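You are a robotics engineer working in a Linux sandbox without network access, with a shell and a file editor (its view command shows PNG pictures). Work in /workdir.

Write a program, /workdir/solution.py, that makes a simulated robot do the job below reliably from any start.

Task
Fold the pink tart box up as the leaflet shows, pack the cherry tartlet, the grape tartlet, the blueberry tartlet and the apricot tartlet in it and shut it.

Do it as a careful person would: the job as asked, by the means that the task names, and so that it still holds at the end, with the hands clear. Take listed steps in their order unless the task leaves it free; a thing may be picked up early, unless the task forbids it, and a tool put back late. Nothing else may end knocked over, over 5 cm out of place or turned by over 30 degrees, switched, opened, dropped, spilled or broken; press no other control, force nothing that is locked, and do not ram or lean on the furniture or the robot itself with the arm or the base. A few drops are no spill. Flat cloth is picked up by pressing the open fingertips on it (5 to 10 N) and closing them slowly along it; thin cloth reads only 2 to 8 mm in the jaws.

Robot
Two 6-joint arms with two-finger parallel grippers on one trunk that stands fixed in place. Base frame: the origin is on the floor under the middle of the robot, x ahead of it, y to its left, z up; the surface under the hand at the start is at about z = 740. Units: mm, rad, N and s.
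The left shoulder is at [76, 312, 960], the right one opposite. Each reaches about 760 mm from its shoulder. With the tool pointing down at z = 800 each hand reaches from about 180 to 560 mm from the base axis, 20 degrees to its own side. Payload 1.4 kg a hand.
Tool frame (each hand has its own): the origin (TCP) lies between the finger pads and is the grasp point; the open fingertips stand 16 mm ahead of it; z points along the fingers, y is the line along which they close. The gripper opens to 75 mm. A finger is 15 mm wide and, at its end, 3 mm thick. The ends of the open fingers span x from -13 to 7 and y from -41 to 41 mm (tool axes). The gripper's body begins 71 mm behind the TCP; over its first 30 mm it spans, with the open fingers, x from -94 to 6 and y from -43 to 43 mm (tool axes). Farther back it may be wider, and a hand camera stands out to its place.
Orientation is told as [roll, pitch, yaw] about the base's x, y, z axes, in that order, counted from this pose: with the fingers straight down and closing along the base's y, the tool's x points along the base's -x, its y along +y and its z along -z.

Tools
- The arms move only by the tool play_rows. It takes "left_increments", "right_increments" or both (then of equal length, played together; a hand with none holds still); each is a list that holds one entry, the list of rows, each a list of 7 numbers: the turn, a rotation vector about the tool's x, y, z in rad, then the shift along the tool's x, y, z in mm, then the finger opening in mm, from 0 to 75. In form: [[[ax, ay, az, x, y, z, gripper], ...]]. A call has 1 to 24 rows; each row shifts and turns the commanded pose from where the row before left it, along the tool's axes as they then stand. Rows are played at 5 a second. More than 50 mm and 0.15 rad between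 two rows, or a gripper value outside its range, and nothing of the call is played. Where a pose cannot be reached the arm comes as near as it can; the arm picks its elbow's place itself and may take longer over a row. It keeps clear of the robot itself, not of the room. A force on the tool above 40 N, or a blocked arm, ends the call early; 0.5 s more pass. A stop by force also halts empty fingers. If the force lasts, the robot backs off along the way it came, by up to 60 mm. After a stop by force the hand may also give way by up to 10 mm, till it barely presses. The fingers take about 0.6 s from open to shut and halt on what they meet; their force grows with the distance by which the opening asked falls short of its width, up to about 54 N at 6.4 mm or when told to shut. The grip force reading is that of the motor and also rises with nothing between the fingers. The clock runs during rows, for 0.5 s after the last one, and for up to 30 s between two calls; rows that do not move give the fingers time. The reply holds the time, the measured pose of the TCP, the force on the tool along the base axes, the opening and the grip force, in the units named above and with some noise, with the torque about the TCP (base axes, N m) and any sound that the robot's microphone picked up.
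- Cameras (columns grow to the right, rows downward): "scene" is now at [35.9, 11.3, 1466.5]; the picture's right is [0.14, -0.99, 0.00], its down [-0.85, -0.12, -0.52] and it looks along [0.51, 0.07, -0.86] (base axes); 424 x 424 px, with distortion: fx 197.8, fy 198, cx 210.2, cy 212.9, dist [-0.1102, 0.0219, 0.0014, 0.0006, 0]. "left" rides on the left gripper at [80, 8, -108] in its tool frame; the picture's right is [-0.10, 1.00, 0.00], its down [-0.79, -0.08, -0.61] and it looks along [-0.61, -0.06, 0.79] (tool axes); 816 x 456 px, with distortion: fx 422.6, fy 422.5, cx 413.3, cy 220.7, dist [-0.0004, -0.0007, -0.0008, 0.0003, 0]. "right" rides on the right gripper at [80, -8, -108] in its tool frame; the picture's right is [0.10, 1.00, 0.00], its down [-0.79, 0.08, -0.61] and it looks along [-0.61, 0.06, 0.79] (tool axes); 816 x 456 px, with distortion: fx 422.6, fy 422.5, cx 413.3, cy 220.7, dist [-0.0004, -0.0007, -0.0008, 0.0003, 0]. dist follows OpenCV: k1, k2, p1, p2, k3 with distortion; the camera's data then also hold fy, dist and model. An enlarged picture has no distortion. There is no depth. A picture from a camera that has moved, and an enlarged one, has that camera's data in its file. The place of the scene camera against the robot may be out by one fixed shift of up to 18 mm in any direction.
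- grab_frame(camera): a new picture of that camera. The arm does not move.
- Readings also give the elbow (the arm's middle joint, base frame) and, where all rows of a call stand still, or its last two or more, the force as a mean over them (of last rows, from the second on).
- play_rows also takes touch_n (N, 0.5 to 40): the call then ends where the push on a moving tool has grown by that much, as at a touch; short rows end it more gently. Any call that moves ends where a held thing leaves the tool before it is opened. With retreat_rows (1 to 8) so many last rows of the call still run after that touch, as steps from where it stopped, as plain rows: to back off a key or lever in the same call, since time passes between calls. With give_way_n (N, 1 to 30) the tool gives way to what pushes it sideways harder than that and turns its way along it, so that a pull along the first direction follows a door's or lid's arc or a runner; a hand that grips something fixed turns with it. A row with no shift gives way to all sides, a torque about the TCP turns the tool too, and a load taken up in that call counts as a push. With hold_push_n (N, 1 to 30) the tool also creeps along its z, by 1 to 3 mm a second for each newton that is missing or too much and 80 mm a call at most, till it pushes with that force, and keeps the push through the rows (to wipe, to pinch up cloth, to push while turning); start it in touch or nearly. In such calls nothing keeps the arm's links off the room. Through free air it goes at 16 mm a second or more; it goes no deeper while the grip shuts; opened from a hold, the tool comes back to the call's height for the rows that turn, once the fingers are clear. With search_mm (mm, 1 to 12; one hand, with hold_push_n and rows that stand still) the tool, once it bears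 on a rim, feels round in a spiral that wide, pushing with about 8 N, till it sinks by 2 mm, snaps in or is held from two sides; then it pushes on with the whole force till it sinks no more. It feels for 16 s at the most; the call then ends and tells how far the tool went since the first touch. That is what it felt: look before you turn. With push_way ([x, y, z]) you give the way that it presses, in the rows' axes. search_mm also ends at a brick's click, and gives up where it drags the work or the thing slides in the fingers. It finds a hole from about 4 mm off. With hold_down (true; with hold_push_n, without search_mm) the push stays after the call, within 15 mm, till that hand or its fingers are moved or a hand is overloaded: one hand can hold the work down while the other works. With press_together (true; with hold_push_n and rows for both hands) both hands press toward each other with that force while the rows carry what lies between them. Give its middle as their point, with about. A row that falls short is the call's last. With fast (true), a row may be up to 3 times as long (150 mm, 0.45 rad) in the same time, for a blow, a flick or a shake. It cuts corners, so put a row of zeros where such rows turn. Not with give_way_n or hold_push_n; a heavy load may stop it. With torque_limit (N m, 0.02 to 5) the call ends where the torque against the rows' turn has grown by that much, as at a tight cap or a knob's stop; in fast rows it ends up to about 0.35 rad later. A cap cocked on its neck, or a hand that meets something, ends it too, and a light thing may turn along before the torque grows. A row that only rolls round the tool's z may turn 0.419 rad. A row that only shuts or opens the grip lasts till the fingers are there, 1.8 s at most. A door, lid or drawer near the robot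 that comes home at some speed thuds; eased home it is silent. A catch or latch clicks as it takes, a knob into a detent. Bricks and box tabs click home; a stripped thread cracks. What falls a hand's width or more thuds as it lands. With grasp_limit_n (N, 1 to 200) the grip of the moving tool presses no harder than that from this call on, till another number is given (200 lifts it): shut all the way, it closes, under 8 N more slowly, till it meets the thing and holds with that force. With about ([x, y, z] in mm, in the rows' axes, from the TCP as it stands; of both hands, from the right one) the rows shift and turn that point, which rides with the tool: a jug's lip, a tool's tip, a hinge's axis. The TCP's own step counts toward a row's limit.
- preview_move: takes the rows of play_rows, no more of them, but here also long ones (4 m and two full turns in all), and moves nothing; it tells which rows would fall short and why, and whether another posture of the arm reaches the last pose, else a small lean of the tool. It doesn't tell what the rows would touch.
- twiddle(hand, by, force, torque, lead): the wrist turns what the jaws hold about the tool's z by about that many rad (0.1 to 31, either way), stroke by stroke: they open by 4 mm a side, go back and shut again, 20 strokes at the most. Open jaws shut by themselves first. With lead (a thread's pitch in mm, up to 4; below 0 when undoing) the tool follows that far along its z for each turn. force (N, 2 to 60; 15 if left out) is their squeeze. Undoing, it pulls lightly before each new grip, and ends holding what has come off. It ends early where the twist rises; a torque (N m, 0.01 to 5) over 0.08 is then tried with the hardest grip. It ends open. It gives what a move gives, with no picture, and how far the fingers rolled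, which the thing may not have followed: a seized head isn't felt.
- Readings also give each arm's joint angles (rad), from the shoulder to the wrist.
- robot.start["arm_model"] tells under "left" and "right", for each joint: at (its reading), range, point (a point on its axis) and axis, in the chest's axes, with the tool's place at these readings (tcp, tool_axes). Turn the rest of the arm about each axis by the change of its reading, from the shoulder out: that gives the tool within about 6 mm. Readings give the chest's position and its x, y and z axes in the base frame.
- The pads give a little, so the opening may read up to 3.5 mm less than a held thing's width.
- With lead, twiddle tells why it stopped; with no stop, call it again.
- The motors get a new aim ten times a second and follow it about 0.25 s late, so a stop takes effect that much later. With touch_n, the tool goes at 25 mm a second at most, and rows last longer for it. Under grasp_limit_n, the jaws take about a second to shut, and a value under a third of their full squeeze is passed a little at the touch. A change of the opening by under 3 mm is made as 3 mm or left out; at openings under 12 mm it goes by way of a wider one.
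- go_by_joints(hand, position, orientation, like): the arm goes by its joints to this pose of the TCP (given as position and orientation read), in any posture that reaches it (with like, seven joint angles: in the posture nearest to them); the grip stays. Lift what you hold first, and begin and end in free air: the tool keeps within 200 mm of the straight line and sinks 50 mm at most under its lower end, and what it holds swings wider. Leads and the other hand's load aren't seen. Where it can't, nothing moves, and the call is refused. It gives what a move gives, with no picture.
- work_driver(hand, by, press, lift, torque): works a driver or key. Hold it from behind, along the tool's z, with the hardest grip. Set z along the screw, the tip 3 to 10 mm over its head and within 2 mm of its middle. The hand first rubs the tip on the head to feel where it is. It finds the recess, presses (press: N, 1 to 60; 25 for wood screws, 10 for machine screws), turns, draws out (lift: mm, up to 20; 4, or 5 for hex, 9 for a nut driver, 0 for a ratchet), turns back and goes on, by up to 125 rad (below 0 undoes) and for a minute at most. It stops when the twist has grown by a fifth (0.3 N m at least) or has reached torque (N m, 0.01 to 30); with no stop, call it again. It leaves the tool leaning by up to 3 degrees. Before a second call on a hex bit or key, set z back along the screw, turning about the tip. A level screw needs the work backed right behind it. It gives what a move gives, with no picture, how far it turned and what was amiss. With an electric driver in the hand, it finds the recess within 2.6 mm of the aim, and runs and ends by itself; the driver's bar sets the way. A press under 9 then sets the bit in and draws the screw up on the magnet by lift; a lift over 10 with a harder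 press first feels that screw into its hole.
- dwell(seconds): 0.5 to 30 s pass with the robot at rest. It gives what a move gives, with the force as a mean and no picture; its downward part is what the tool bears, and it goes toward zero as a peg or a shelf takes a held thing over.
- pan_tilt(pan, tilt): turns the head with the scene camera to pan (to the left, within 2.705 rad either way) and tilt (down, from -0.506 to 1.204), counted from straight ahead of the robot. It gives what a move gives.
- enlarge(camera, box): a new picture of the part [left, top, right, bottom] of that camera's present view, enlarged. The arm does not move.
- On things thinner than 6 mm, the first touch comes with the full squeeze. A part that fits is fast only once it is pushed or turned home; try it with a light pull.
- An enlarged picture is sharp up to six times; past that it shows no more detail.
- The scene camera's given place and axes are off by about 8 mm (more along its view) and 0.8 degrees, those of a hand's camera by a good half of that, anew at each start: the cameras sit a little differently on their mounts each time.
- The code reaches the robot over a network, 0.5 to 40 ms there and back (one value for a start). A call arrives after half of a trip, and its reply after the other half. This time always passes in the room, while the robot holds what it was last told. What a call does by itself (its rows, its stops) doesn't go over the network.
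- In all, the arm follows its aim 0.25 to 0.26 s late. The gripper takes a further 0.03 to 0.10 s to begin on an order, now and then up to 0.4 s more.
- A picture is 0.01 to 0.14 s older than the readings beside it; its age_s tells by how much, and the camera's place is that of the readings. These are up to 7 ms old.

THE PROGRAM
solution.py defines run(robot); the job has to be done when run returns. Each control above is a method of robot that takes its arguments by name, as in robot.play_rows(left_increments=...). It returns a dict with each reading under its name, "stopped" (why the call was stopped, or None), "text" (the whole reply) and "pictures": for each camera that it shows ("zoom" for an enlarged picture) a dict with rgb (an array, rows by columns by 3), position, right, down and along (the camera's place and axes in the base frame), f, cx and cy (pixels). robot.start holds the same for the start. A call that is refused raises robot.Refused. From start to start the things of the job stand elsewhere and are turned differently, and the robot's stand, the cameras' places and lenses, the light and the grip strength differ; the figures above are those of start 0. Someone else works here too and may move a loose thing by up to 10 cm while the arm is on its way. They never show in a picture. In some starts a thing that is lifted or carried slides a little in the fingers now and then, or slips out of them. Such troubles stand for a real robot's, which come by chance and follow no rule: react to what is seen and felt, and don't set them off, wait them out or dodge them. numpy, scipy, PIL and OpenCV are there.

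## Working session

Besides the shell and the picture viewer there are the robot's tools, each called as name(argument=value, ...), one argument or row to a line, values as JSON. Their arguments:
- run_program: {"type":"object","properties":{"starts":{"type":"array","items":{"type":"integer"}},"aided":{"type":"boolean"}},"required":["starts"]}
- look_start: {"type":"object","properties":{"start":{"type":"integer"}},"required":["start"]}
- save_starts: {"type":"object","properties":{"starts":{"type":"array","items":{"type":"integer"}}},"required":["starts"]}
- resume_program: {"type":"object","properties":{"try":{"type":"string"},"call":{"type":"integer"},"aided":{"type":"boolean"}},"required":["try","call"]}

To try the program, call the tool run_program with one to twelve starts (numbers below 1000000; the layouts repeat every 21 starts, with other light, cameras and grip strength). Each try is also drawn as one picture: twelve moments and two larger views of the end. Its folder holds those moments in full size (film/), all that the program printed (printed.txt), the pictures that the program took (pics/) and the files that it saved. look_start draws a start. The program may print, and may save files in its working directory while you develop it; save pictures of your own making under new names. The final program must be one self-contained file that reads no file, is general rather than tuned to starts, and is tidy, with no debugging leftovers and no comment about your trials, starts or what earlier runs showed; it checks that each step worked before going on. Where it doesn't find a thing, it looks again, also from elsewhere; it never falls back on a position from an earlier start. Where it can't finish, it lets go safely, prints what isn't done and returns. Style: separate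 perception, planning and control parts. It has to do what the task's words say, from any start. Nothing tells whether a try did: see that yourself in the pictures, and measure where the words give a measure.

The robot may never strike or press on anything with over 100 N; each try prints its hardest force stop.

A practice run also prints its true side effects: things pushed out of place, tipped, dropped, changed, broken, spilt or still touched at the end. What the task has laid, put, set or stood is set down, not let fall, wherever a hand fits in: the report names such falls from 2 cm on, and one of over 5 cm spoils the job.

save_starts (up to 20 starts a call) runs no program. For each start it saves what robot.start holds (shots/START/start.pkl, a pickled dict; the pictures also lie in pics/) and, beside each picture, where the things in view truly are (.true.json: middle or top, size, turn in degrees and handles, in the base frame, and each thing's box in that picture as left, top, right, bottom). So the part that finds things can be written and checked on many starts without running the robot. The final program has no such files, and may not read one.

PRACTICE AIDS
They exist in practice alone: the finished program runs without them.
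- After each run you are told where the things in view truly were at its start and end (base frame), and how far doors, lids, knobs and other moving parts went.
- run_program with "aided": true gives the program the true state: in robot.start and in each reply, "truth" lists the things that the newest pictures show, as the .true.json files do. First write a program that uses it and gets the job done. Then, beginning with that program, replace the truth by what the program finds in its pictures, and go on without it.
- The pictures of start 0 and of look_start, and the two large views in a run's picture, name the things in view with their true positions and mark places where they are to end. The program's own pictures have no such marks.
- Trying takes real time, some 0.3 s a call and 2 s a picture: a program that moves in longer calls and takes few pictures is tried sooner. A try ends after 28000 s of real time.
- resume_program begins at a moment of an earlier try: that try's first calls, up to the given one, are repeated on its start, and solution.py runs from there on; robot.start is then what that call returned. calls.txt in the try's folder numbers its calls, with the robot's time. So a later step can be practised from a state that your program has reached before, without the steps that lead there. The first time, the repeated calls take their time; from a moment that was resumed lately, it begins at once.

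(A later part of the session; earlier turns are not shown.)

```bash
cd /workdir && sed -n '/^def tart/,/^class Tracker/p;' src/b_perception.py | head -10; sed -n 195,290p src/b_perception.py; sed -n 145,165p src/a_geometry.py; sed -n '/^def at_tartlet/,$p' src/c_planning.py
```

```text
        finger = [(7, 0, 15), (-8, 0, 15), (7, 3, 15), (-8, 3, 15), (7, 0, -62), (7, 27, -62), (-70, 0, -62), (-70, 27, -62)]
        shapes.append((apply(tool, (finger + EY * opening / 2) * [1, s, 1]), 2))
    return shapes


BALL = np.vstack([np.eye(3), -np.eye(3), unit(np.indices((2, 2, 2)).reshape(3, -1).T - 0.5)])


def paint_shapes(camera, shapes):
    mask = np.zeros(camera.rgb.shape[:2], np.uint8)
    for corners, padding in shapes:
        cloud = (corners[:, None] + padding * BALL).reshape(-1, 3) if padding else corners
        depth = (cloud - camera.pose[:3, 3]) @ camera.pose[:3, 2]
        if (depth > 15).sum() >= 3:
            pixels = np.clip(camera.project(cloud[depth > 15]), -8000, 8000).astype(np.int32)
            cv2.fillConvexPoly(mask, cv2.convexHull(pixels), 1)
    return mask


def top_pixels(camera, corner, size, scale, height=TABLE):
    """Where a level grid lies in the picture: its rows run along x from the corner, its columns along y."""
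    grid = np.indices((size[0] // scale, size[1] // scale)).transpose(1, 2, 0) * scale + corner
    return camera.project(np.dstack([grid, np.full(grid.shape[:2], height)])).astype(np.float32)


def top_view(camera, pixels):
    return cv2.remap(camera.rgb, pixels[..., 0], pixels[..., 1], cv2.INTER_LINEAR).astype(np.float32)


def find_box(camera, blocked, near, angles, yaws):
    """Place and turn of the box on the table, and how well a pink patch there has its shape (up to 1).

    The shape is the one that the box would show near a place, with its creases at these angles.
    """
    corner, scale, half, eye = vec(-250, -1000), 4, 95, camera.pose[:3, 3]
    pixels = top_pixels(camera, corner, (1300, 2000), scale)
    view = (sample(card_odds(camera.rgb, blocked), pixels) * camera.shows(pixels)).astype(np.float32)
    found = []
    for yaw in yaws:
        shape = np.zeros((2 * half + 1, 2 * half + 1), np.float32)
        for corners in outlines(fold(pose(turn(EZ * yaw), (*near, TABLE)), angles)):
            shadow = eye + (corners - eye) * (TABLE - eye[2]) / (corners[:, 2:] - eye[2])
            cv2.fillConvexPoly(shape, cv2.convexHull(np.round((shadow[:, :2] - near) / scale + half).astype(np.int32)[:, ::-1]), 1)
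        ring = cv2.dilate(shape, np.ones((13, 13))) - shape
        _, score, _, (column, row) = cv2.minMaxLoc(cv2.matchTemplate(view, shape / shape.sum() - ring / ring.sum(), cv2.TM_CCORR))
        found.append((score / 2, *(corner + scale * (vec(row, column) + half)), yaw))
    score, *place = max(found)
    return place, score


OUTLINE_DEPTH = 4.0
FILLINGS = vec((0.82, 0.18, 1.0), (0.02, 0.78, 0.48), (0.18, 0.0, 1.0), (0.28, 0.93, 0.1))
FILLING_SPREADS = vec((0.17, 0.1, 0.3), (0.08, 0.12, 0.15), (0.1, 0.13, 0.3), (0.1, 0.17, 0.06))


def find_tartlets(camera, blocked, middle, span):
    """For each kind of tartlet that shows within a span of a place: where the middle of its rim is.

    A tartlet is a ring of crust; its kind is told by the redness, yellowness and roughness of what fills it.
    """
    scale, height, corner = 2, TABLE + BOARD + TART_HEIGHT - OUTLINE_DEPTH, middle[:2] - span
    pixels = top_pixels(camera, corner, (2 * span, 2 * span), scale, height)
    red, green, blue = np.log(top_view(camera, pixels) + 12).transpose(2, 0, 1)
    shown = (camera.shows(pixels) & (sample(blocked, pixels, 0) == 0)).astype(np.float32)
    x, y = scale * (np.indices((37, 37)) - 18)
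    radius, sector = np.hypot(x, y), np.floor(np.arctan2(y, x) / (np.pi / 4)) % 8

    def mean(image, where):
        return cv2.filter2D(image, -1, (where / where.sum()).astype(np.float32))

    crust = np.clip(red - blue, 0, 1.1)
    rims = np.array([mean(crust, (sector == k) & (abs(radius - 23.5) < 2.5)) for k in range(8)])
    around = np.array([mean(np.maximum(crust, 0.8 * (1 - shown)), (sector == k) & (abs(radius - 33) < 2.5)) for k in range(8)])
    roundness = np.sort(rims - around, 0)[3:6].mean(0) - np.maximum(0.7 - np.sort(rims, 0)[1], 0) - (mean(shown, radius < 24) < 0.8)
    roughness = np.abs(green - cv2.GaussianBlur(green, (0, 0), 2))
    filling = np.dstack([mean(image, radius < 15) for image in (red - green, green - blue, 2 * roughness)])
    scores = np.array([np.minimum(roundness, 0.2 + 0.3 * roundness) - 0.04 * np.linalg.norm((filling - usual) / spread, axis=2)
                       for usual, spread in zip(FILLINGS, FILLING_SPREADS)])
    found, grid = {}, corner + scale * np.indices(roundness.shape).transpose(1, 2, 0)
    while scores.max() > 0.06:
        kind, row, column = np.unravel_index(scores.argmax(), scores.shape)
        place, share = fit_tartlet(camera, blocked, vec(*grid[row, column], height), vec(10, 10, 6))
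        if share > 0.45:
            found[TARTLETS[kind]], scores[kind] = place + EZ * OUTLINE_DEPTH, -1
        scores[:, np.linalg.norm(grid - grid[row, column], axis=2) < (45 if share > 0.45 else 12)] = -1
    return found


def fit_tartlet(camera, blocked, guess, doubt):
    """The middle of a tartlet's rim from its outline, and the share of that outline that fits."""
    rgb = camera.rgb.astype(np.float32)
    image = cv2.GaussianBlur(100 * np.log((rgb[..., 0] + 40) / (rgb[..., 2] + 40)), (0, 0), 1.0)
    angles = np.linspace(0, 2 * np.pi, 90, endpoint=False)
    outward = np.c_[np.cos(angles), np.sin(angles), 0 * angles]
    place, share = np.array(guess, float), 0.0
    for reach in (12, 9, 6, 4, 3, 3):


PANELS = make_panels()
HINGES = [name for name in PANELS if name != "base"]
HELD_BY_TABS = ("front", "rim", "inner", "near side", "far side", "near front ear", "far front ear")

TARTLETS = ("cherry", "grape", "blueberry", "apricot")
TART_RADIUS, TART_HEIGHT, TART_TAPER, BOARD = 26.3, 19.0, 0.35, 12.0


def lineage(name):
    """The hinges that move a panel."""
    return [] if name == "base" else lineage(PANELS[name].parent) + [name]


def fold(base, angles):
    """For each panel the pose that takes it from the flat blank to where it is."""
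    poses = {"base": base}
    for name in HINGES:
        panel = PANELS[name]
        poses[name] = poses[panel.parent] @ turn_about(panel.pivot, panel.axis * angles.get(name, 0.0))
def at_tartlet(rim, lean, heading, above=0.0):
    """The pose with a tartlet's rim between the pads, or that far above; the hand leans back from a heading."""
    rotation = turn(EZ * heading) @ turn(-EY * lean) @ POINTING_DOWN
    return pose(rotation, rim + EZ * above - rotation @ PAD)


def viewing(rim, lean, heading):
    """The pose above a tartlet from which the hand's camera has it in full view."""
    return at_tartlet(rim - 60 * lean * turn(EZ * heading)[:, 0], lean, heading, 55)


def room_around(tool, opening, poses, rims):
    """How far the fingers and the hand's camera stay from the box's walls and from the tartlets."""
    camera = [(x, y, z) for x in (60, 102) for y in (-15, 8, 31) for z in (-95, -125)]
    points = apply(tool, np.vstack([finger_points(opening)[::2], camera]))

    def distance(a, b):
        return np.where((a > 0) & (b > 0), np.hypot(a, b), np.maximum(a, b)).min()

    walls = []
    for name in HINGES:
        local = apply(np.linalg.inv(poses[name]), points)
        walls.append(distance(PANELS[name].outside(local), np.abs(local[:, 2] - CARD / 2) - CARD / 2) + 2)
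    return min(walls + [distance(np.linalg.norm(points[:, :2] - rim[:2], axis=1) - TART_RADIUS, points[:, 2] - rim[2]) for rim in rims])
```

```bash
cd /workdir && cat src/d_control.py
```

```text
# ======================================================================================
# Control
# ======================================================================================

STIFFNESS = vec(80, 80, 80, 10, 10, 10)
BACKLASH = vec(0.0033, 0.0012, 0.0005, 0.0015, 0.0024, 0.0022)
SLUGGISH = vec(0, 0, 0, 0.5, 0.5, 0.5)
MOST_LAG, MOST_LAG_TURN = 88.0, 0.28
ROW_TIME = 0.2
RESERVE = vec(0.08, 0.08, 0.4, 0.08, 0.08, 0.08)


class Arm:
    """What is known of one arm: its readings, its commanded posture and its joints' friction."""

    def __init__(self, start, hand):
        self.hand, self.chain = hand, Chain(start, hand)
        self.ahead = vec(0.005, 0.019, 0.008, 0.012, 0.0145, 0.012)
        self.astern = -vec(0.005, 0.025, 0.018, 0.014, 0.0145, 0.012)
        self.command = self.chain.zero.copy()
        self.lead, self.push, self.trim = np.zeros((3, 6))
        self.read(start)
        self.goal, self.grip = self.q.copy(), min(75.0, self.opening)

    def read(self, reply):
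        rotation = Rotation.from_euler("xyz", reply[f"{self.hand}_orientation"]).as_matrix() @ POINTING_DOWN
        rough = vec(*reply[f"{self.hand}_joint angles"])[Chain.USED]
        self.motors = self.chain.solve(pose(rotation, reply[f"{self.hand}_position"]), rough)[0]
        self.strain = self.command - self.motors
        self.q = self.motors - BACKLASH * self.leaning(self.strain)
        self.opening, self.grip_force = reply[f"{self.hand}_opening"], reply[f"{self.hand}_grip_force"]
        self.force = vec(*reply[f"{self.hand}_contact_force"])

    def leaning(self, strain):
        return np.clip((2 * strain - self.ahead - self.astern) / (0.7 * (self.ahead - self.astern)), -1, 1)

    def strain_for(self, q, push, trim=0.0):
        """By how much the joints must be strained to push, kept below what the robot takes for a blocked arm."""
        return (self.chain.torques(q, push[:3], TIP, push[3:]) / STIFFNESS + trim) / max(self.effort(q, push, trim), 1)

    def effort(self, q, push, trim=0.0):
        """How far the tool would lag behind its command in a push, as a share of the most that it may."""
        strain = self.chain.torques(q, push[:3], TIP, push[3:]) / STIFFNESS + trim
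        lag = np.linalg.inv(self.chain.forward(q)) @ self.chain.forward(q + strain)
        return max(np.linalg.norm(lag[:3, 3]) / MOST_LAG, np.linalg.norm(turn_of(lag[:3, :3])) / MOST_LAG_TURN)

    def command_for(self, goal, push, following):
        """The posture to command so that the arm, trailing by its friction, comes to the goal and pushes."""
        self.lead = np.clip(self.lead + 6 * (goal - self.goal), self.astern, self.ahead)
        self.goal, self.push = goal, push
        goal = goal + SLUGGISH * (following - goal)
        return goal + self.lead + BACKLASH * self.leaning(self.lead) + self.strain_for(goal, push, self.trim)

    def halt(self, command):
        """Take note that a call was cut short at this commanded posture."""
        self.command, self.goal = command.copy(), self.q.copy()
        self.lead, self.push, self.trim = np.zeros((3, 6))

    def correct(self, before):
        """After a short move from a posture: take as load what the joints' strain has beyond friction and the push.

        Returns the force of that load.
        """
        spare = self.strain - self.strain_for(self.goal, self.push)
        moved = self.q - before
        lead = np.clip(spare - self.trim, self.astern, self.ahead)
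        lead += 0.7 * (np.where(moved > 0, self.ahead, self.astern) - lead) * (np.abs(moved) > 0.002)
        self.trim = spare - lead
        self.lead, self.goal = np.clip(lead + 4 * (self.goal - self.q), self.astern, self.ahead), self.q.copy()
        levers = np.array([self.chain.torques(self.q, axis) for axis in np.eye(3)]).T
        return np.linalg.lstsq(levers / np.sqrt(STIFFNESS)[:, None], self.trim * np.sqrt(STIFFNESS), rcond=None)[0]

    def learn_friction(self, moved):
        """After a move in free air, in which each joint last went by moved."""
        for bound, going in ((self.ahead, moved > 0.008), (self.astern, moved < -0.008)):
            going &= np.abs(self.strain - bound) < 0.015
            bound[going] += 0.2 * (self.strain - bound)[going]
        self.ahead, self.astern = np.maximum(self.ahead, 0.002), np.minimum(self.astern, -0.002)

    def rows_to(self, command, opening, pieces):
        """Rows for play_rows that take the commanded pose to that of the given posture."""
        before, after, rows = self.chain.forward(self.command), self.chain.forward(command), []
        rotation = turn_of(before[:3, :3].T @ after[:3, :3]) / pieces
        shift = (after[:3, 3] - before[:3, 3]) / pieces
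        for k in range(pieces):
            rows.append([*rotation.tolist(), *(shift @ before[:3, :3] @ turn(k * rotation)).tolist(), float(np.clip(opening, 0, WIDEST))])
        self.command, self.grip = command, opening
        return rows

    def pieces_to(self, command):
        step = np.linalg.inv(self.chain.forward(self.command)) @ self.chain.forward(command)
        return int(max(np.linalg.norm(step[:3, 3]) / 48, np.linalg.norm(turn_of(step[:3, :3])) / 0.145)) + 1


class Motion:
    """Moves both arms through true poses."""

    def __init__(self, robot):
        self.robot, self.clicks = robot, 0
        self.arms = {hand: Arm(robot.start, hand) for hand in HANDS}
        self.tracker = Tracker({hand: arm.chain for hand, arm in self.arms.items()})

    def call(self, control, **arguments):
        try:
            reply = getattr(self.robot, control)(**arguments)
        except self.robot.Refused as refusal:
            raise Failed(f"the robot refused a move ({refusal})") from None
        for arm in self.arms.values():
            arm.read(reply)
        self.clicks += str(reply.get("heard")).count("click")
        return reply

    def tool(self, hand):
        """Where the tool truly is."""
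        return self.tracker.links(hand, self.arms[hand].q)[0]

    def aim(self, hand):
        """Where the tool was last sent."""
        return self.tracker.links(hand, self.arms[hand].goal)[0]

    def posture(self, hand, tool, near=None):
        """Joint angles for a true pose, or None where the arm cannot get there."""
        chain = self.arms[hand].chain
        q, miss = self.tracker.solve(hand, tool, chain.guess(tool) if near is None else near)
        if near is None:
            q, miss = self.tracker.solve(hand, tool, (q + np.pi) % (2 * np.pi) - np.pi)
        return q if miss < 1 and chain.margin(q) > 0.04 else None

    def jump(self, hand, q):
        """Go to a posture by the robot's own planner, which also makes the commanded pose known."""
        arm = self.arms[hand]
        goal = arm.chain.forward(q)
        reply = self.call("go_by_joints", hand=hand, position=goal[:3, 3].tolist(), like=np.insert(q, 2, 0).tolist(),
                          orientation=Rotation.from_matrix(goal[:3, :3] @ POINTING_DOWN).as_euler("xyz").tolist())
        arm.command = q.copy()
        arm.read(reply)
        arm.goal, arm.lead, arm.push, arm.trim = arm.q.copy(), arm.strain.copy(), np.zeros(6), np.zeros(6)

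    def end_of(self, hand, track):
        arm = self.arms[hand]
        return track[-1] if track else (arm.goal, arm.push, arm.grip)

    def track_of(self, hand, steps, after=()):
        """Posture, push and opening for each row of straight moves through the steps."""
        track = list(after)
        q, push, opening = self.end_of(hand, track)
        tool = self.tracker.links(hand, q)[0]
        for step in steps:
            lead = pose(position=step.point)
            way = max(np.linalg.norm(apply(step.tool, step.point) - apply(tool, step.point)),
                      180 * np.linalg.norm(turn_of(tool[:3, :3].T @ step.tool[:3, :3])))
            count = max(step.rows, int(np.ceil(way / (step.speed * ROW_TIME) - 0.2)))
            opening = opening if step.opening is None else step.opening
            for share in np.arange(1, count + 1) / count:
                q = self.posture(hand, blend(tool @ lead, step.tool @ lead, share) @ np.linalg.inv(lead), q)
                if q is None:
                    raise Failed(f"the {hand} arm cannot reach {np.round(step.tool[:3, 3])}")
                track.append((q, push + share * (step.push - push), opening))
            tool, push = step.tool, step.push
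        return track

    def swing_of(self, hand, q, opening=None, after=()):
        """The track of a move by the joints, easing off at its end."""
        chain, (first, _, grip) = self.arms[hand].chain, self.end_of(hand, after)
        way = np.linalg.norm(chain.forward(q)[:3, 3] - chain.forward(first)[:3, 3])
        count = int(max(way / 32, np.abs(q - first).max() / 0.11)) + 2
        shares = 1 - (1 - np.arange(1, count + 1) / count) ** 1.3
        return [*after, *((first + share * (q - first), np.zeros(6), grip if opening is None else opening) for share in shares)]

    def rise_of(self, hand, q, heights):
        """Postures that have the fingertips that far above where they are at q; the hand turns where a joint runs out."""
        chain, tool, postures = self.arms[hand].chain, self.tracker.links(hand, q)[0], []
        for tip in apply(tool, TIP) + np.outer(heights, EZ):
            for _ in range(6):
                q = np.clip(self.tracker.solve(hand, pose(tool[:3, :3], tip - tool[:3, :3] @ TIP), q)[0], chain.low + RESERVE, chain.high - 0.08)
                tool = self.tracker.links(hand, q)[0]
            postures.append(q)
        return postures

    def get_clear(self, hand, opening):
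        """From wherever a move has ended: ease off, open, and rise."""
        arm, heights = self.arms[hand], (2, 4, 6, 12, 25, 40, 60, 80)
        postures = self.rise_of(hand, arm.q, heights)
        with contextlib.suppress(Failed):
            self.play({hand: [(q, arm.push * max(0.0, 1 - height / 6), opening) for q, height in zip(postures, heights)]}, grasp_limit_n=200)
        with contextlib.suppress(Failed):
            self.jump(hand, postures[-1])

    def travel(self, hand, tool, opening=None, clear=75.0):
        """Go to a pose through free air, crossing with the fingertips at least that high over the table."""
        def rise(q):
            place = self.tracker.links(hand, q)[0]
            lacking = TABLE + clear - min(apply(place, TIP + s * EY * WIDEST / 2)[2] for s in (1, -1))
            return self.rise_of(hand, q, np.linspace(0, lacking, int(lacking / 18) + 2)[1:]) if lacking > 4 else []

        arm, goal = self.arms[hand], self.posture(hand, tool)
        if goal is None:
            raise Failed(f"the {hand} arm cannot reach {np.round(tool[:3, 3])}")
        descent = [goal, *rise(goal)][::-1]
        track = self.swing_of(hand, descent[0], opening, [(q, np.zeros(6), arm.grip) for q in rise(arm.goal)])
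        self.play({hand: track + [(q, *track[-1][1:]) for q in descent[1:]]}, free=True)

    def play(self, tracks, free=False, trimmed=(), again=3, **options):
        """Play the hands' tracks together.  free tells that they touch nothing; trimmed hands go on making up for their load.

        The robot stops when card slides out from between the jaws: then the rest is played, that many times.
        """
        length = max(len(track) for track in tracks.values())
        rows = {hand: [] for hand in tracks}
        moved = {hand: np.zeros(6) for hand in tracks}
        commands, places = [], []
        for k in range(length):
            due = {}
            for hand, track in tracks.items():
                arm = self.arms[hand]
                q, push, opening = track[min(k, len(track) - 1)]
                if k < len(track):
                    moved[hand] = q - arm.goal
                if hand not in trimmed:
                    arm.trim = arm.trim * (1 - 1 / max(min(length, 3) - k, 1))
                due[hand] = np.clip(arm.command_for(q, push, track[min(k + 1, len(track) - 1)][0]), arm.chain.low + 0.02, arm.chain.high - 0.02), opening
            pieces = max(self.arms[hand].pieces_to(due[hand][0]) for hand in due)
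            for hand in due:
                rows[hand] += self.arms[hand].rows_to(*due[hand], pieces)
            commands += [{hand: due[hand][0] for hand in due}] * pieces
            places += [k] * pieces
        for first in range(0, len(commands), 24):
            reply = self.call("play_rows", **{f"{hand}_increments": [rows[hand][first:first + 24]] for hand in rows}, **options)
            why = reply["stopped"] or next((reply[key] for key in reply if "as far as the arm can" in key), None)
            if why:
                number = re.search(r"row (\d+)", why)
                row = min(first + (int(number.group(1)) if number else 24), len(commands)) - 1
                for hand in rows:
                    self.arms[hand].halt(self.arms[hand].motors if reply["stopped"] else commands[row][hand])
                for hand in set(HANDS) - set(rows) if reply["stopped"] else ():
                    self.press_again(hand)
                if "left the tool" not in why or not again:
                    raise Failed(f"a move was cut short ({why})")
                rest = {hand: track[min(places[row], len(track) - 1):] for hand, track in tracks.items()}
                return self.play(rest, again=again - 1, **options)
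        if free:
            for hand in tracks:
                self.arms[hand].learn_friction(moved[hand])

    def press_again(self, hand):
        """A stop takes the push from an idle arm too: give it back."""
        arm = self.arms[hand]
        track = [(arm.goal, share * arm.push, arm.grip) for share in (0.5, 1, 1)]
        arm.halt(arm.motors)
        if track[-1][1].any():
            self.play({hand: track})

    def move(self, hand, *steps, **options):
        self.play({hand: self.track_of(hand, steps)}, **options)

    def squeeze(self, hand, opening, force=200, rows=3):
        """Work the jaws alone."""
        self.arms[hand].grip = opening
        if self.call("play_rows", **{f"{hand}_increments": [[[0.0] * 6 + [opening]] * rows]}, grasp_limit_n=force)["stopped"]:
            for either in HANDS:
                self.press_again(either)

    def follow(self, hand, steps, most, within=np.inf, **options):
        """Go through the steps one by one, making up after each for what resists.

        Returns the steps that were reached, to within that distance, with no more than that much extra force.
        """
        arm = self.arms[hand]
        for count, step in enumerate(steps):
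            for _ in range(5):
                before = arm.q
                self.move(hand, step, trimmed=[hand], **options)
                if np.linalg.norm(arm.correct(before)) > most:
                    return steps[:count]
                if np.linalg.norm(apply(self.tool(hand), step.point) - apply(step.tool, step.point)) < within:
                    break
        return steps

    def follow_both(self, pairs, most, within):
        """Like follow, through pairs of steps for the left and the right hand.  Returns whether all were reached."""
        for pair in pairs:
            for _ in range(4):
                before = {hand: self.arms[hand].q for hand in HANDS}
                self.play({hand: self.track_of(hand, [step]) for hand, step in zip(HANDS, pair)}, trimmed=HANDS)
                if max(np.linalg.norm(self.arms[hand].correct(before[hand])) for hand in HANDS) > most:
                    return False
                if all(np.linalg.norm(apply(self.tool(hand), TIP) - apply(step.tool, TIP)) < within for hand, step in zip(HANDS, pair)):
                    break
        return True

    def retrace(self, hand, steps, **options):
        """Go back through steps, pushing no more."""
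        self.move(hand, *(Step(step.tool, step.opening, speed=120) for step in steps[::-1]), **options)

    def settle(self, hand, tool, within=1.2, tries=4):
        """In free air: bring the fingertips to within that distance of where the pose has them."""
        arm = self.arms[hand]
        for attempt in range(tries + 1):
            miss = np.linalg.norm(apply(tool, TIP) - apply(self.tool(hand), TIP))
            goal = self.posture(hand, tool, arm.q)
            if miss < within or attempt == tries or goal is None:
                return miss
            error = goal - arm.q
            lever = np.abs(arm.chain.torques(arm.q, unit(apply(tool, TIP) - apply(self.tool(hand), TIP)))) * 1000
            going = np.abs(error) * np.maximum(lever, 100) > 0.4
            slack = np.where(error > 0, np.maximum(arm.ahead, arm.strain), np.minimum(arm.astern, arm.strain))
            arm.lead = np.where(going, slack, arm.strain)
            command = np.where(going, goal + slack + BACKLASH * np.sign(error), arm.command)
            arm.goal = goal
            self.call("play_rows", **{f"{hand}_increments": [arm.rows_to(command, arm.grip, arm.pieces_to(command))]})
```

```bash
cd /workdir && ls runs/078_start33/pics | wc -l; ls runs/078_start33/pics | tail -60 | tr '\n' ' '; sed -n 510,522p runs/078_start33/calls.txt | cut -c1-150; cat dev/mont.py; cat dev/sheet.py
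```

```text
192
504_right.json 504_right.png 511_right.json 511_right.png 513_zoom.json 513_zoom.png 518_right.json 518_right.png 548_zoom.json 548_zoom.png 563_right.json 563_right.png 566_left.json 566_left.png 568_left.json 568_left.png 570_left.json 570_left.png 572_left.json 572_left.png 574_left.json 574_left.png 578_zoom.json 578_zoom.png 580_left.json 580_left.png 582_left.json 582_left.png 585_left.json 585_left.png 587_left.json 587_left.png 589_left.json 589_left.png 593_zoom.json 593_zoom.png 595_left.json 595_left.png 597_left.json 597_left.png 599_left.json 599_left.png 601_left.json 601_left.png 603_left.json 603_left.png 607_zoom.json 607_zoom.png 609_left.json 609_left.png 611_left.json 611_left.png 613_left.json 613_left.png 615_left.json 615_left.png 617_left.json 617_left.png 622_zoom.json 622_zoom.png 510 867.3 s grab_frame
511 870.0 s play_rows
512 872.3 s play_rows
513 872.3 s grab_frame
514 874.4 s play_rows
515 874.4 s grab_frame
516 876.5 s play_rows
517 876.5 s grab_frame
518 879.2 s play_rows
519 879.2 s grab_frame
520 881.3 s play_rows
521 881.3 s grab_frame
522 883.6 s play_rows
import sys,glob,numpy as np
from PIL import Image, ImageDraw
def mont(fs,cols,out,scale=1.0,label=True):
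    ims=[Image.open(f).convert('RGB') for f in fs]
    w=int(max(i.width for i in ims)*scale); h=int(max(i.height for i in ims)*scale)
    rows=(len(ims)+cols-1)//cols
    M=Image.new('RGB',(w*cols,h*rows))
    for k,(i,f) in enumerate(zip(ims,fs)):
        i=i.resize((int(i.width*scale),int(i.height*scale)),Image.LANCZOS)
        if label: 
            d=ImageDraw.Draw(i); t=f.split('/')[-1][:-4]; d.rectangle([0,0,6*len(t)+4,12],fill='black'); d.text((2,0),t,fill='yellow')
        M.paste(i,((k%cols)*w,(k//cols)*h))
    M.save(out)
if __name__=='__main__':
    # mont.py run pattern cols [scale] [from] [to] [out]
    a=sys.argv
    run=sorted(glob.glob(f'/workdir/runs/{a[1]}*'))[0]
    fs=sorted(glob.glob(f'{run}/pics/*{a[2]}*.png'),key=lambda f:int(f.split('/')[-1].split('_')[0]))
    lo=int(a[5]) if len(a)>5 else 1; hi=int(a[6]) if len(a)>6 else 99999
    fs=[f for f in fs if lo<=int(f.split('/')[-1].split('_')[0])<=hi]
    print([f.split('/')[-1][:-4] for f in fs])
    mont(fs,int(a[3]),'/workdir/tmp/'+(a[7] if len(a)>7 else 'a')+'.png',float(a[4]) if len(a)>4 else 1)
import sys,glob,cv2,numpy as np
# sheet.py cols scale files...
cols,sc=int(sys.argv[1]),float(sys.argv[2]); ims=[]
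for f in sys.argv[3:]:
    im=cv2.imread(f); w,h=int(816*sc),int(456*sc); k=min(w/im.shape[1],h/im.shape[0]); im=cv2.resize(im,None,fx=k,fy=k,interpolation=cv2.INTER_AREA)
    o=np.zeros((h,w,3),np.uint8); o[:im.shape[0],:im.shape[1]]=im[:h,:w]
    cv2.putText(o,f.split('/')[-1][:-4],(3,12),0,0.42,(0,255,255),1); ims.append(o)
while len(ims)%cols: ims.append(ims[0]*0)
cv2.imwrite('/workdir/tmp/a.png',np.vstack([np.hstack(ims[i:i+cols]) for i in range(0,len(ims),cols)]))
```

```bash
cd /workdir && python3 dev/sheet.py 2 0.9 runs/078_start33/pics/{566_left,568_left,570_left,572_left,578_zoom}.png runs/078_start33/pics/$(ls runs/078_start33/pics | grep scene | grep png | head -1)
```

```text
(no output)
```

View /workdir/tmp/a.png

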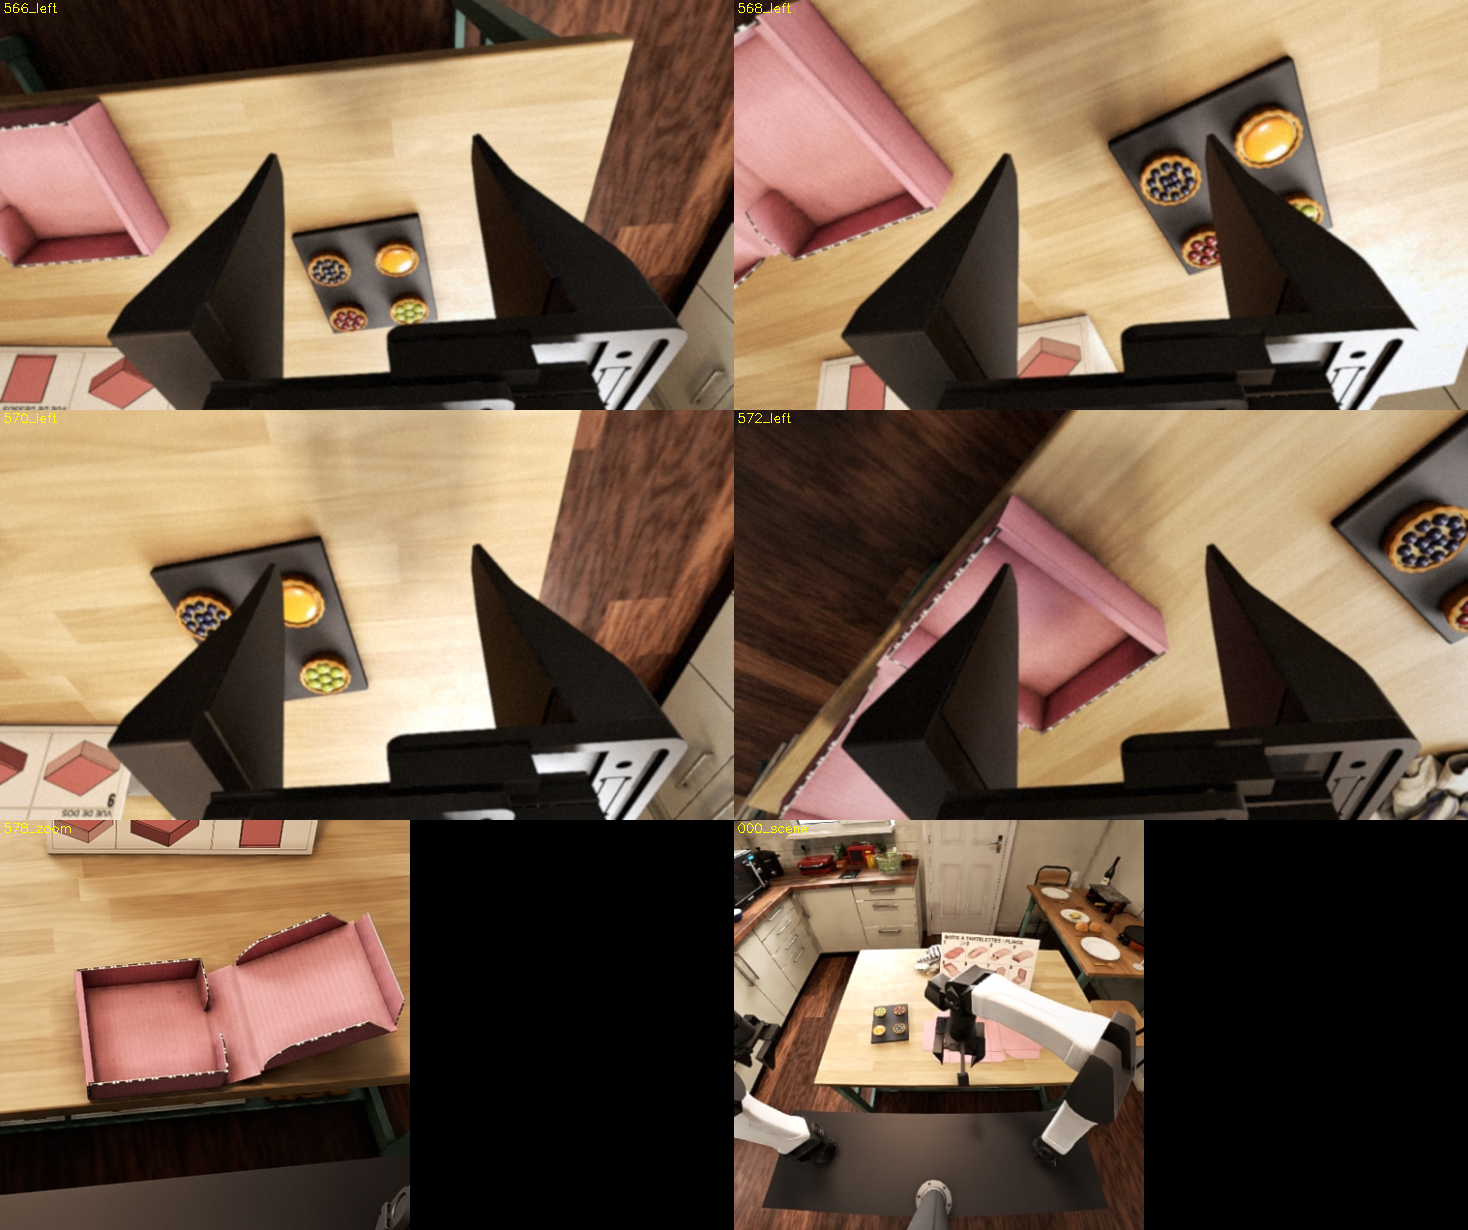

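```bash
cd /workdir && sed -n '/Packing the blueberry/,$p' runs/078_start30/out.txt | cut -c1-200 | head -30; sed -n '/grasp blueberry/,$p' runs/078_start25/out.txt | cut -c1-200 | sed -n 10,40p;  ls runs/078_start30/pics | grep png | tail -48 | tr '\n' ' '; echo; ls runs/078_start25/pics | grep png | tail -78 | tr '\n' ' '; sed -n 290,312p src/b_perception.py
```

```text
Packing the blueberry tartlet: a move was cut short (stopped in row 3 (left hand): the force on the tool passed its limit at 40 N (the readings are from after the stop); the commanded pose is now the 
#618 get_clear l[1 -30 82][-65 -19 83] e[2 -4 -5] F[1 -2 -1] g67/0 | (387,-120,1)y0 
  tarts#621 c[404 -84 764]e[-12  10   2] g[351 -89 762]e[-10   6   0]
  tarts#623 c[412 -87 764]e[-4  7  2] g[357 -94 761]e[-4  1 -1]
  tarts#625
  tarts#627 c[412 -93 763]e[-4  1  1]
  tarts#629 b[ 353 -154  762]e[ 2 -5  0] c[417 -96 764]e[ 1 -2  2]
  tarts#631 c[404 -83 765]e[-12  11   3] b[ 336 -133  772]e[-15  16  10] g[351 -90 762]e[-10   5   0]
  tarts#633 c[413 -88 764]e[-3  6  2] g[358 -95 761]e[-3  0 -1]
  tarts#635
  tarts#637 c[411 -93 764]e[-5  1  2]
  tarts#639 b[ 353 -155  762]e[ 2 -6  0] c[417 -96 765]e[ 1 -2  3]
Trying to pack the tartlets: the apricot tartlet was not found.
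#640 get_clear l[-48 -6 193][12 39 191] e[2 -4 -1] F[0 -1 -2] g75/0 | 
  look#643 h 0.93 377 err(0,-3,1) 
  tarts#645 c[404 -85 764]e[-12   9   2] g[351 -91 762]e[-10   4   0]
  tarts#647 c[411 -87 763]e[-5  7  1] g[356 -95 760]e[-5  0 -2]
  tarts#649
  tarts#651 c[412 -93 765]e[-4  1  3]
  tarts#653 b[ 353 -154  762]e[ 2 -5  0]
Trying to pack the tartlets: the apricot tartlet was not found.
#654 get_clear l[-47 -4 194][12 41 192] e[2 -4 -0] F[0 -1 -1] g75/0 | 
  look#657 h 0.88 367 err(0,-3,1) 
  tarts#659 c[404 -87 764]e[-12   7   2] g[350 -93 762]e[-11   2   0]
  tarts#661 c[412 -88 764]e[-4  6  2] g[357 -95 761]e[-4  0 -1]
  tarts#663
  tarts#665 c[412 -93 764]e[-4  1  2]
  tarts#667 b[ 353 -155  761]e[ 2 -6 -1]
Trying to pack the tartlets: the apricot tartlet was not found.
#668 get_clear l[-47 -3 189][13 42 188] e[2 -3 -5] F[0 -1 -1] g75/0 | 
#589 set_down_tartlet l[-8 -36 25][-55 -27 26] e[-2 2 -6] F[1 -1 0] g47/3 | 
#593 set_down_tartlet l[-8 -38 10][-55 -30 11] e[-2 -1 2] F[2 -3 3] g47/2 | 
  down [347.0, -167.0, 753.0] inbox[-30.33 -38.54  13.  ] tilt0
#597 set_down_tartlet l[12 -21 68][-62 -8 69] e[1 0 -4] F[5 -7 -1] g75/0 | 
  look#598 l 0.96 95 err(3,3,1) 
  tarts#598 b[ 352 -163  765]e[4 5 3]
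  set [348.0, -168.0, 753.0] inbox[-29.31 -39.52  13.  ] tilt0
  grasp apricot [ 5.14  0.48 -0.61 -0.62]
Packing the apricot tartlet: a move was cut short (row 21 (row 21: the arm would meet the robot's body; short by 5.0 mm and 0.017 rad)).
#600 get_clear l[-126 247 143][-84 309 143] e[10 -3 11] F[0 0 -2] g75/0 | 
  tarts#603 c[398 -92 765]e[-7 13  3] a[285 146 744]e[  1   1 -27] g[339 -90 765]e[-6 12  3]
  grasp apricot [ 7.78  0.48 -0.6  -0.62]
Packing the apricot tartlet: a move was cut short (row 16 (row 16: the arm would meet the robot's body; short by 18.0 mm and 0.035 rad)).
#605 get_clear l[-130 242 158][-87 304 157] e[10 -6 21] F[-1 -1 -2] g75/0 | 
  tarts#608 c[398 -92 765]e[-7 13  3] a[285 147 744]e[  1   2 -27] g[339 -89 766]e[-6 13  4]
  grasp apricot [ 7.78  0.48 -0.6  -0.62]
Packing the apricot tartlet: a move was cut short (row 16 (row 16: the arm would meet the robot's body; short by 15.0 mm and 0.035 rad)).
#610 get_clear l[-125 246 155][-83 309 155] e[10 -7 20] F[-1 -2 -1] g75/0 | 
  tarts#613 c[398 -93 765]e[-7 12  3] a[286 146 744]e[  2   1 -27] g[339 -90 766]e[-6 12  4]
  grasp apricot [ 7.78  0.48 -0.6  -0.62]
Packing the apricot tartlet: a move was cut short (row 16 (row 16: the arm would meet the robot's body; short by 16.0 mm and 0.035 rad)).
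#615 get_clear l[-128 245 158][-86 307 158] e[9 -6 22] F[-1 -1 -3] g75/0 | 
  tarts#618 c[398 -92 765]e[-7 13  3] a[286 147 746]e[  2   2 -25] g[339 -91 765]e[-6 11  3]
  grasp apricot [ 7.78  0.48 -0.59 -0.62]
Packing the apricot tartlet: a move was cut short (row 16 (row 16: the arm would meet the robot's body; short by 14.0 mm and 0.035 rad)).
#620 get_clear l[-126 248 154][-84 311 155] e[10 -7 18] F[-0 -2 -2] g75/0 | 
  tarts#623 c[399 -91 764]e[-6 14  2] a[286 147 744]e[  2   2 -27] g[340 -87 767]e[-5 15  5]
  grasp apricot [ 7.78  0.48 -0.59 -0.62]
Packing the apricot tartlet: a move was cut short (row 16 (row 16: the arm would meet the robot's body; short by 15.0 mm and 0.035 rad)).
#625 get_clear l[-132 245 157][-89 307 156] e[8 -5 20] F[-0 -0 -2] g75/0 | 
Trying to pack the tartlets: the apricot tartlet is not in the box.
524_right.png 532_right.png 534_zoom.png 539_right.png 569_zoom.png 579_right.png 597_right.png 600_left.png 602_left.png 606_left.png 618_left.png 628_left.png 630_left.png 634_left.png 642_left.png 652_left.png 654_left.png 659_left.png 668_left.png 677_left.png 679_left.png 681_left.png 683_left.png 685_left.png 687_left.png 689_left.png 691_left.png 693_left.png 695_left.png 700_zoom.png 702_left.png 704_left.png 706_left.png 708_left.png 710_left.png 714_zoom.png 716_left.png 718_left.png 720_left.png 722_left.png 724_left.png 728_zoom.png 730_left.png 732_left.png 734_left.png 736_left.png 739_left.png 743_zoom.png 
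179_right.png 207_zoom.png 214_left.png 242_left.png 264_zoom.png 273_left.png 302_zoom.png 306_left.png 345_zoom.png 348_right.png 354_zoom.png 359_right.png 376_right.png 396_zoom.png 398_right.png 405_right.png 413_right.png 420_right.png 422_right.png 430_right.png 437_right.png 445_right.png 452_right.png 454_right.png 462_right.png 468_right.png 474_right.png 482_right.png 489_right.png 496_right.png 504_right.png 511_right.png 513_zoom.png 518_right.png 548_zoom.png 564_right.png 567_left.png 569_left.png 573_left.png 586_left.png 596_left.png 598_left.png 602_left.png 605_left.png 609_left.png 621_left.png 629_left.png 631_left.png 635_left.png 643_left.png 653_left.png 659_left.png 664_left.png 669_left.png 674_left.png 679_left.png 687_zoom.png 689_left.png 694_left.png 699_left.png 704_left.png 710_left.png 715_left.png 722_zoom.png 724_left.png 729_left.png 735_left.png 740_left.png 745_left.png 750_left.png 757_zoom.png 760_left.png 765_left.png 770_left.png 775_left.png 780_left.png 786_left.png 793_zoom.png     for reach in (12, 9, 6, 4, 3, 3):
        points = place + TART_RADIUS * outward
        pixels = camera.project(points)
        wall_shows = (unit(camera.pose[:3, 3] - points) * (outward - TART_TAPER * EZ)).sum(1) > 0
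        seen = camera.shows(pixels) & (sample(blocked, pixels, 0) == 0) & ~wall_shows
        if seen.sum() < 15:
            return place, 0.0
        slopes = camera.slopes(points[seen])
        normals = image_normals(slopes, cross(EZ, outward[seen]), outward[seen])
        pull = np.einsum("ni,nij->nj", normals, slopes)
        size = np.linalg.norm(pull, axis=1)
        miss, drop = find_drops(image, pixels[seen], normals, reach * np.linalg.norm(pull[:, :2], axis=1), blocked)
        pull, miss, step = pull / size[:, None], miss / size, np.zeros(3)
        for _ in range(4):
            weights = (drop > 6) * 0.5 / (1 + ((miss - pull @ step) / max(2, reach / 2)) ** 2) ** 2
            step = np.linalg.solve(np.diag(doubt ** -2.0) + pull.T @ (pull * weights[:, None]),
                                   pull.T @ (weights * miss) - (place - guess) / doubt ** 2)
        place, share = place + step, ((drop > 6) & (np.abs(miss - pull @ step) < 1.6)).mean()
    return place, share


WOBBLE = vec(0.0015, 0.0015, 0.002, 0.003, 0.003, 0.003)
WOBBLE_REACH = 0.8
```

```bash
cd /workdir && python3 dev/sheet.py 3 0.75 runs/078_start30/pics/{600_left,654_left,659_left,687_left,689_left,691_left}.png runs/078_start25/pics/{567_left,586_left,659_left}.png; grep -n "^61[0-9] " runs/078_start30/calls.txt; ls runs/078_start30/film
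```

```text
610:610 1007.6 s play_rows
611:611 1008.8 s play_rows
612:612 1008.8 s grab_frame
613:613 1010.2 s play_rows
614:614 1010.9 s play_rows
615:615 1011.6 s play_rows
616:616 1012.3 s play_rows
617:617 1013.4 s play_rows
618:618 1015.5 s play_rows
619:619 1016.3 s go_by_joints
00_0s.png
01_32s.png
02_74s.png
03_113s.png
04_181s.png
05_256s.png
06_395s.png
07_550s.png
08_684s.png
09_803s.png
10_993s.png
11_1111s.png
```

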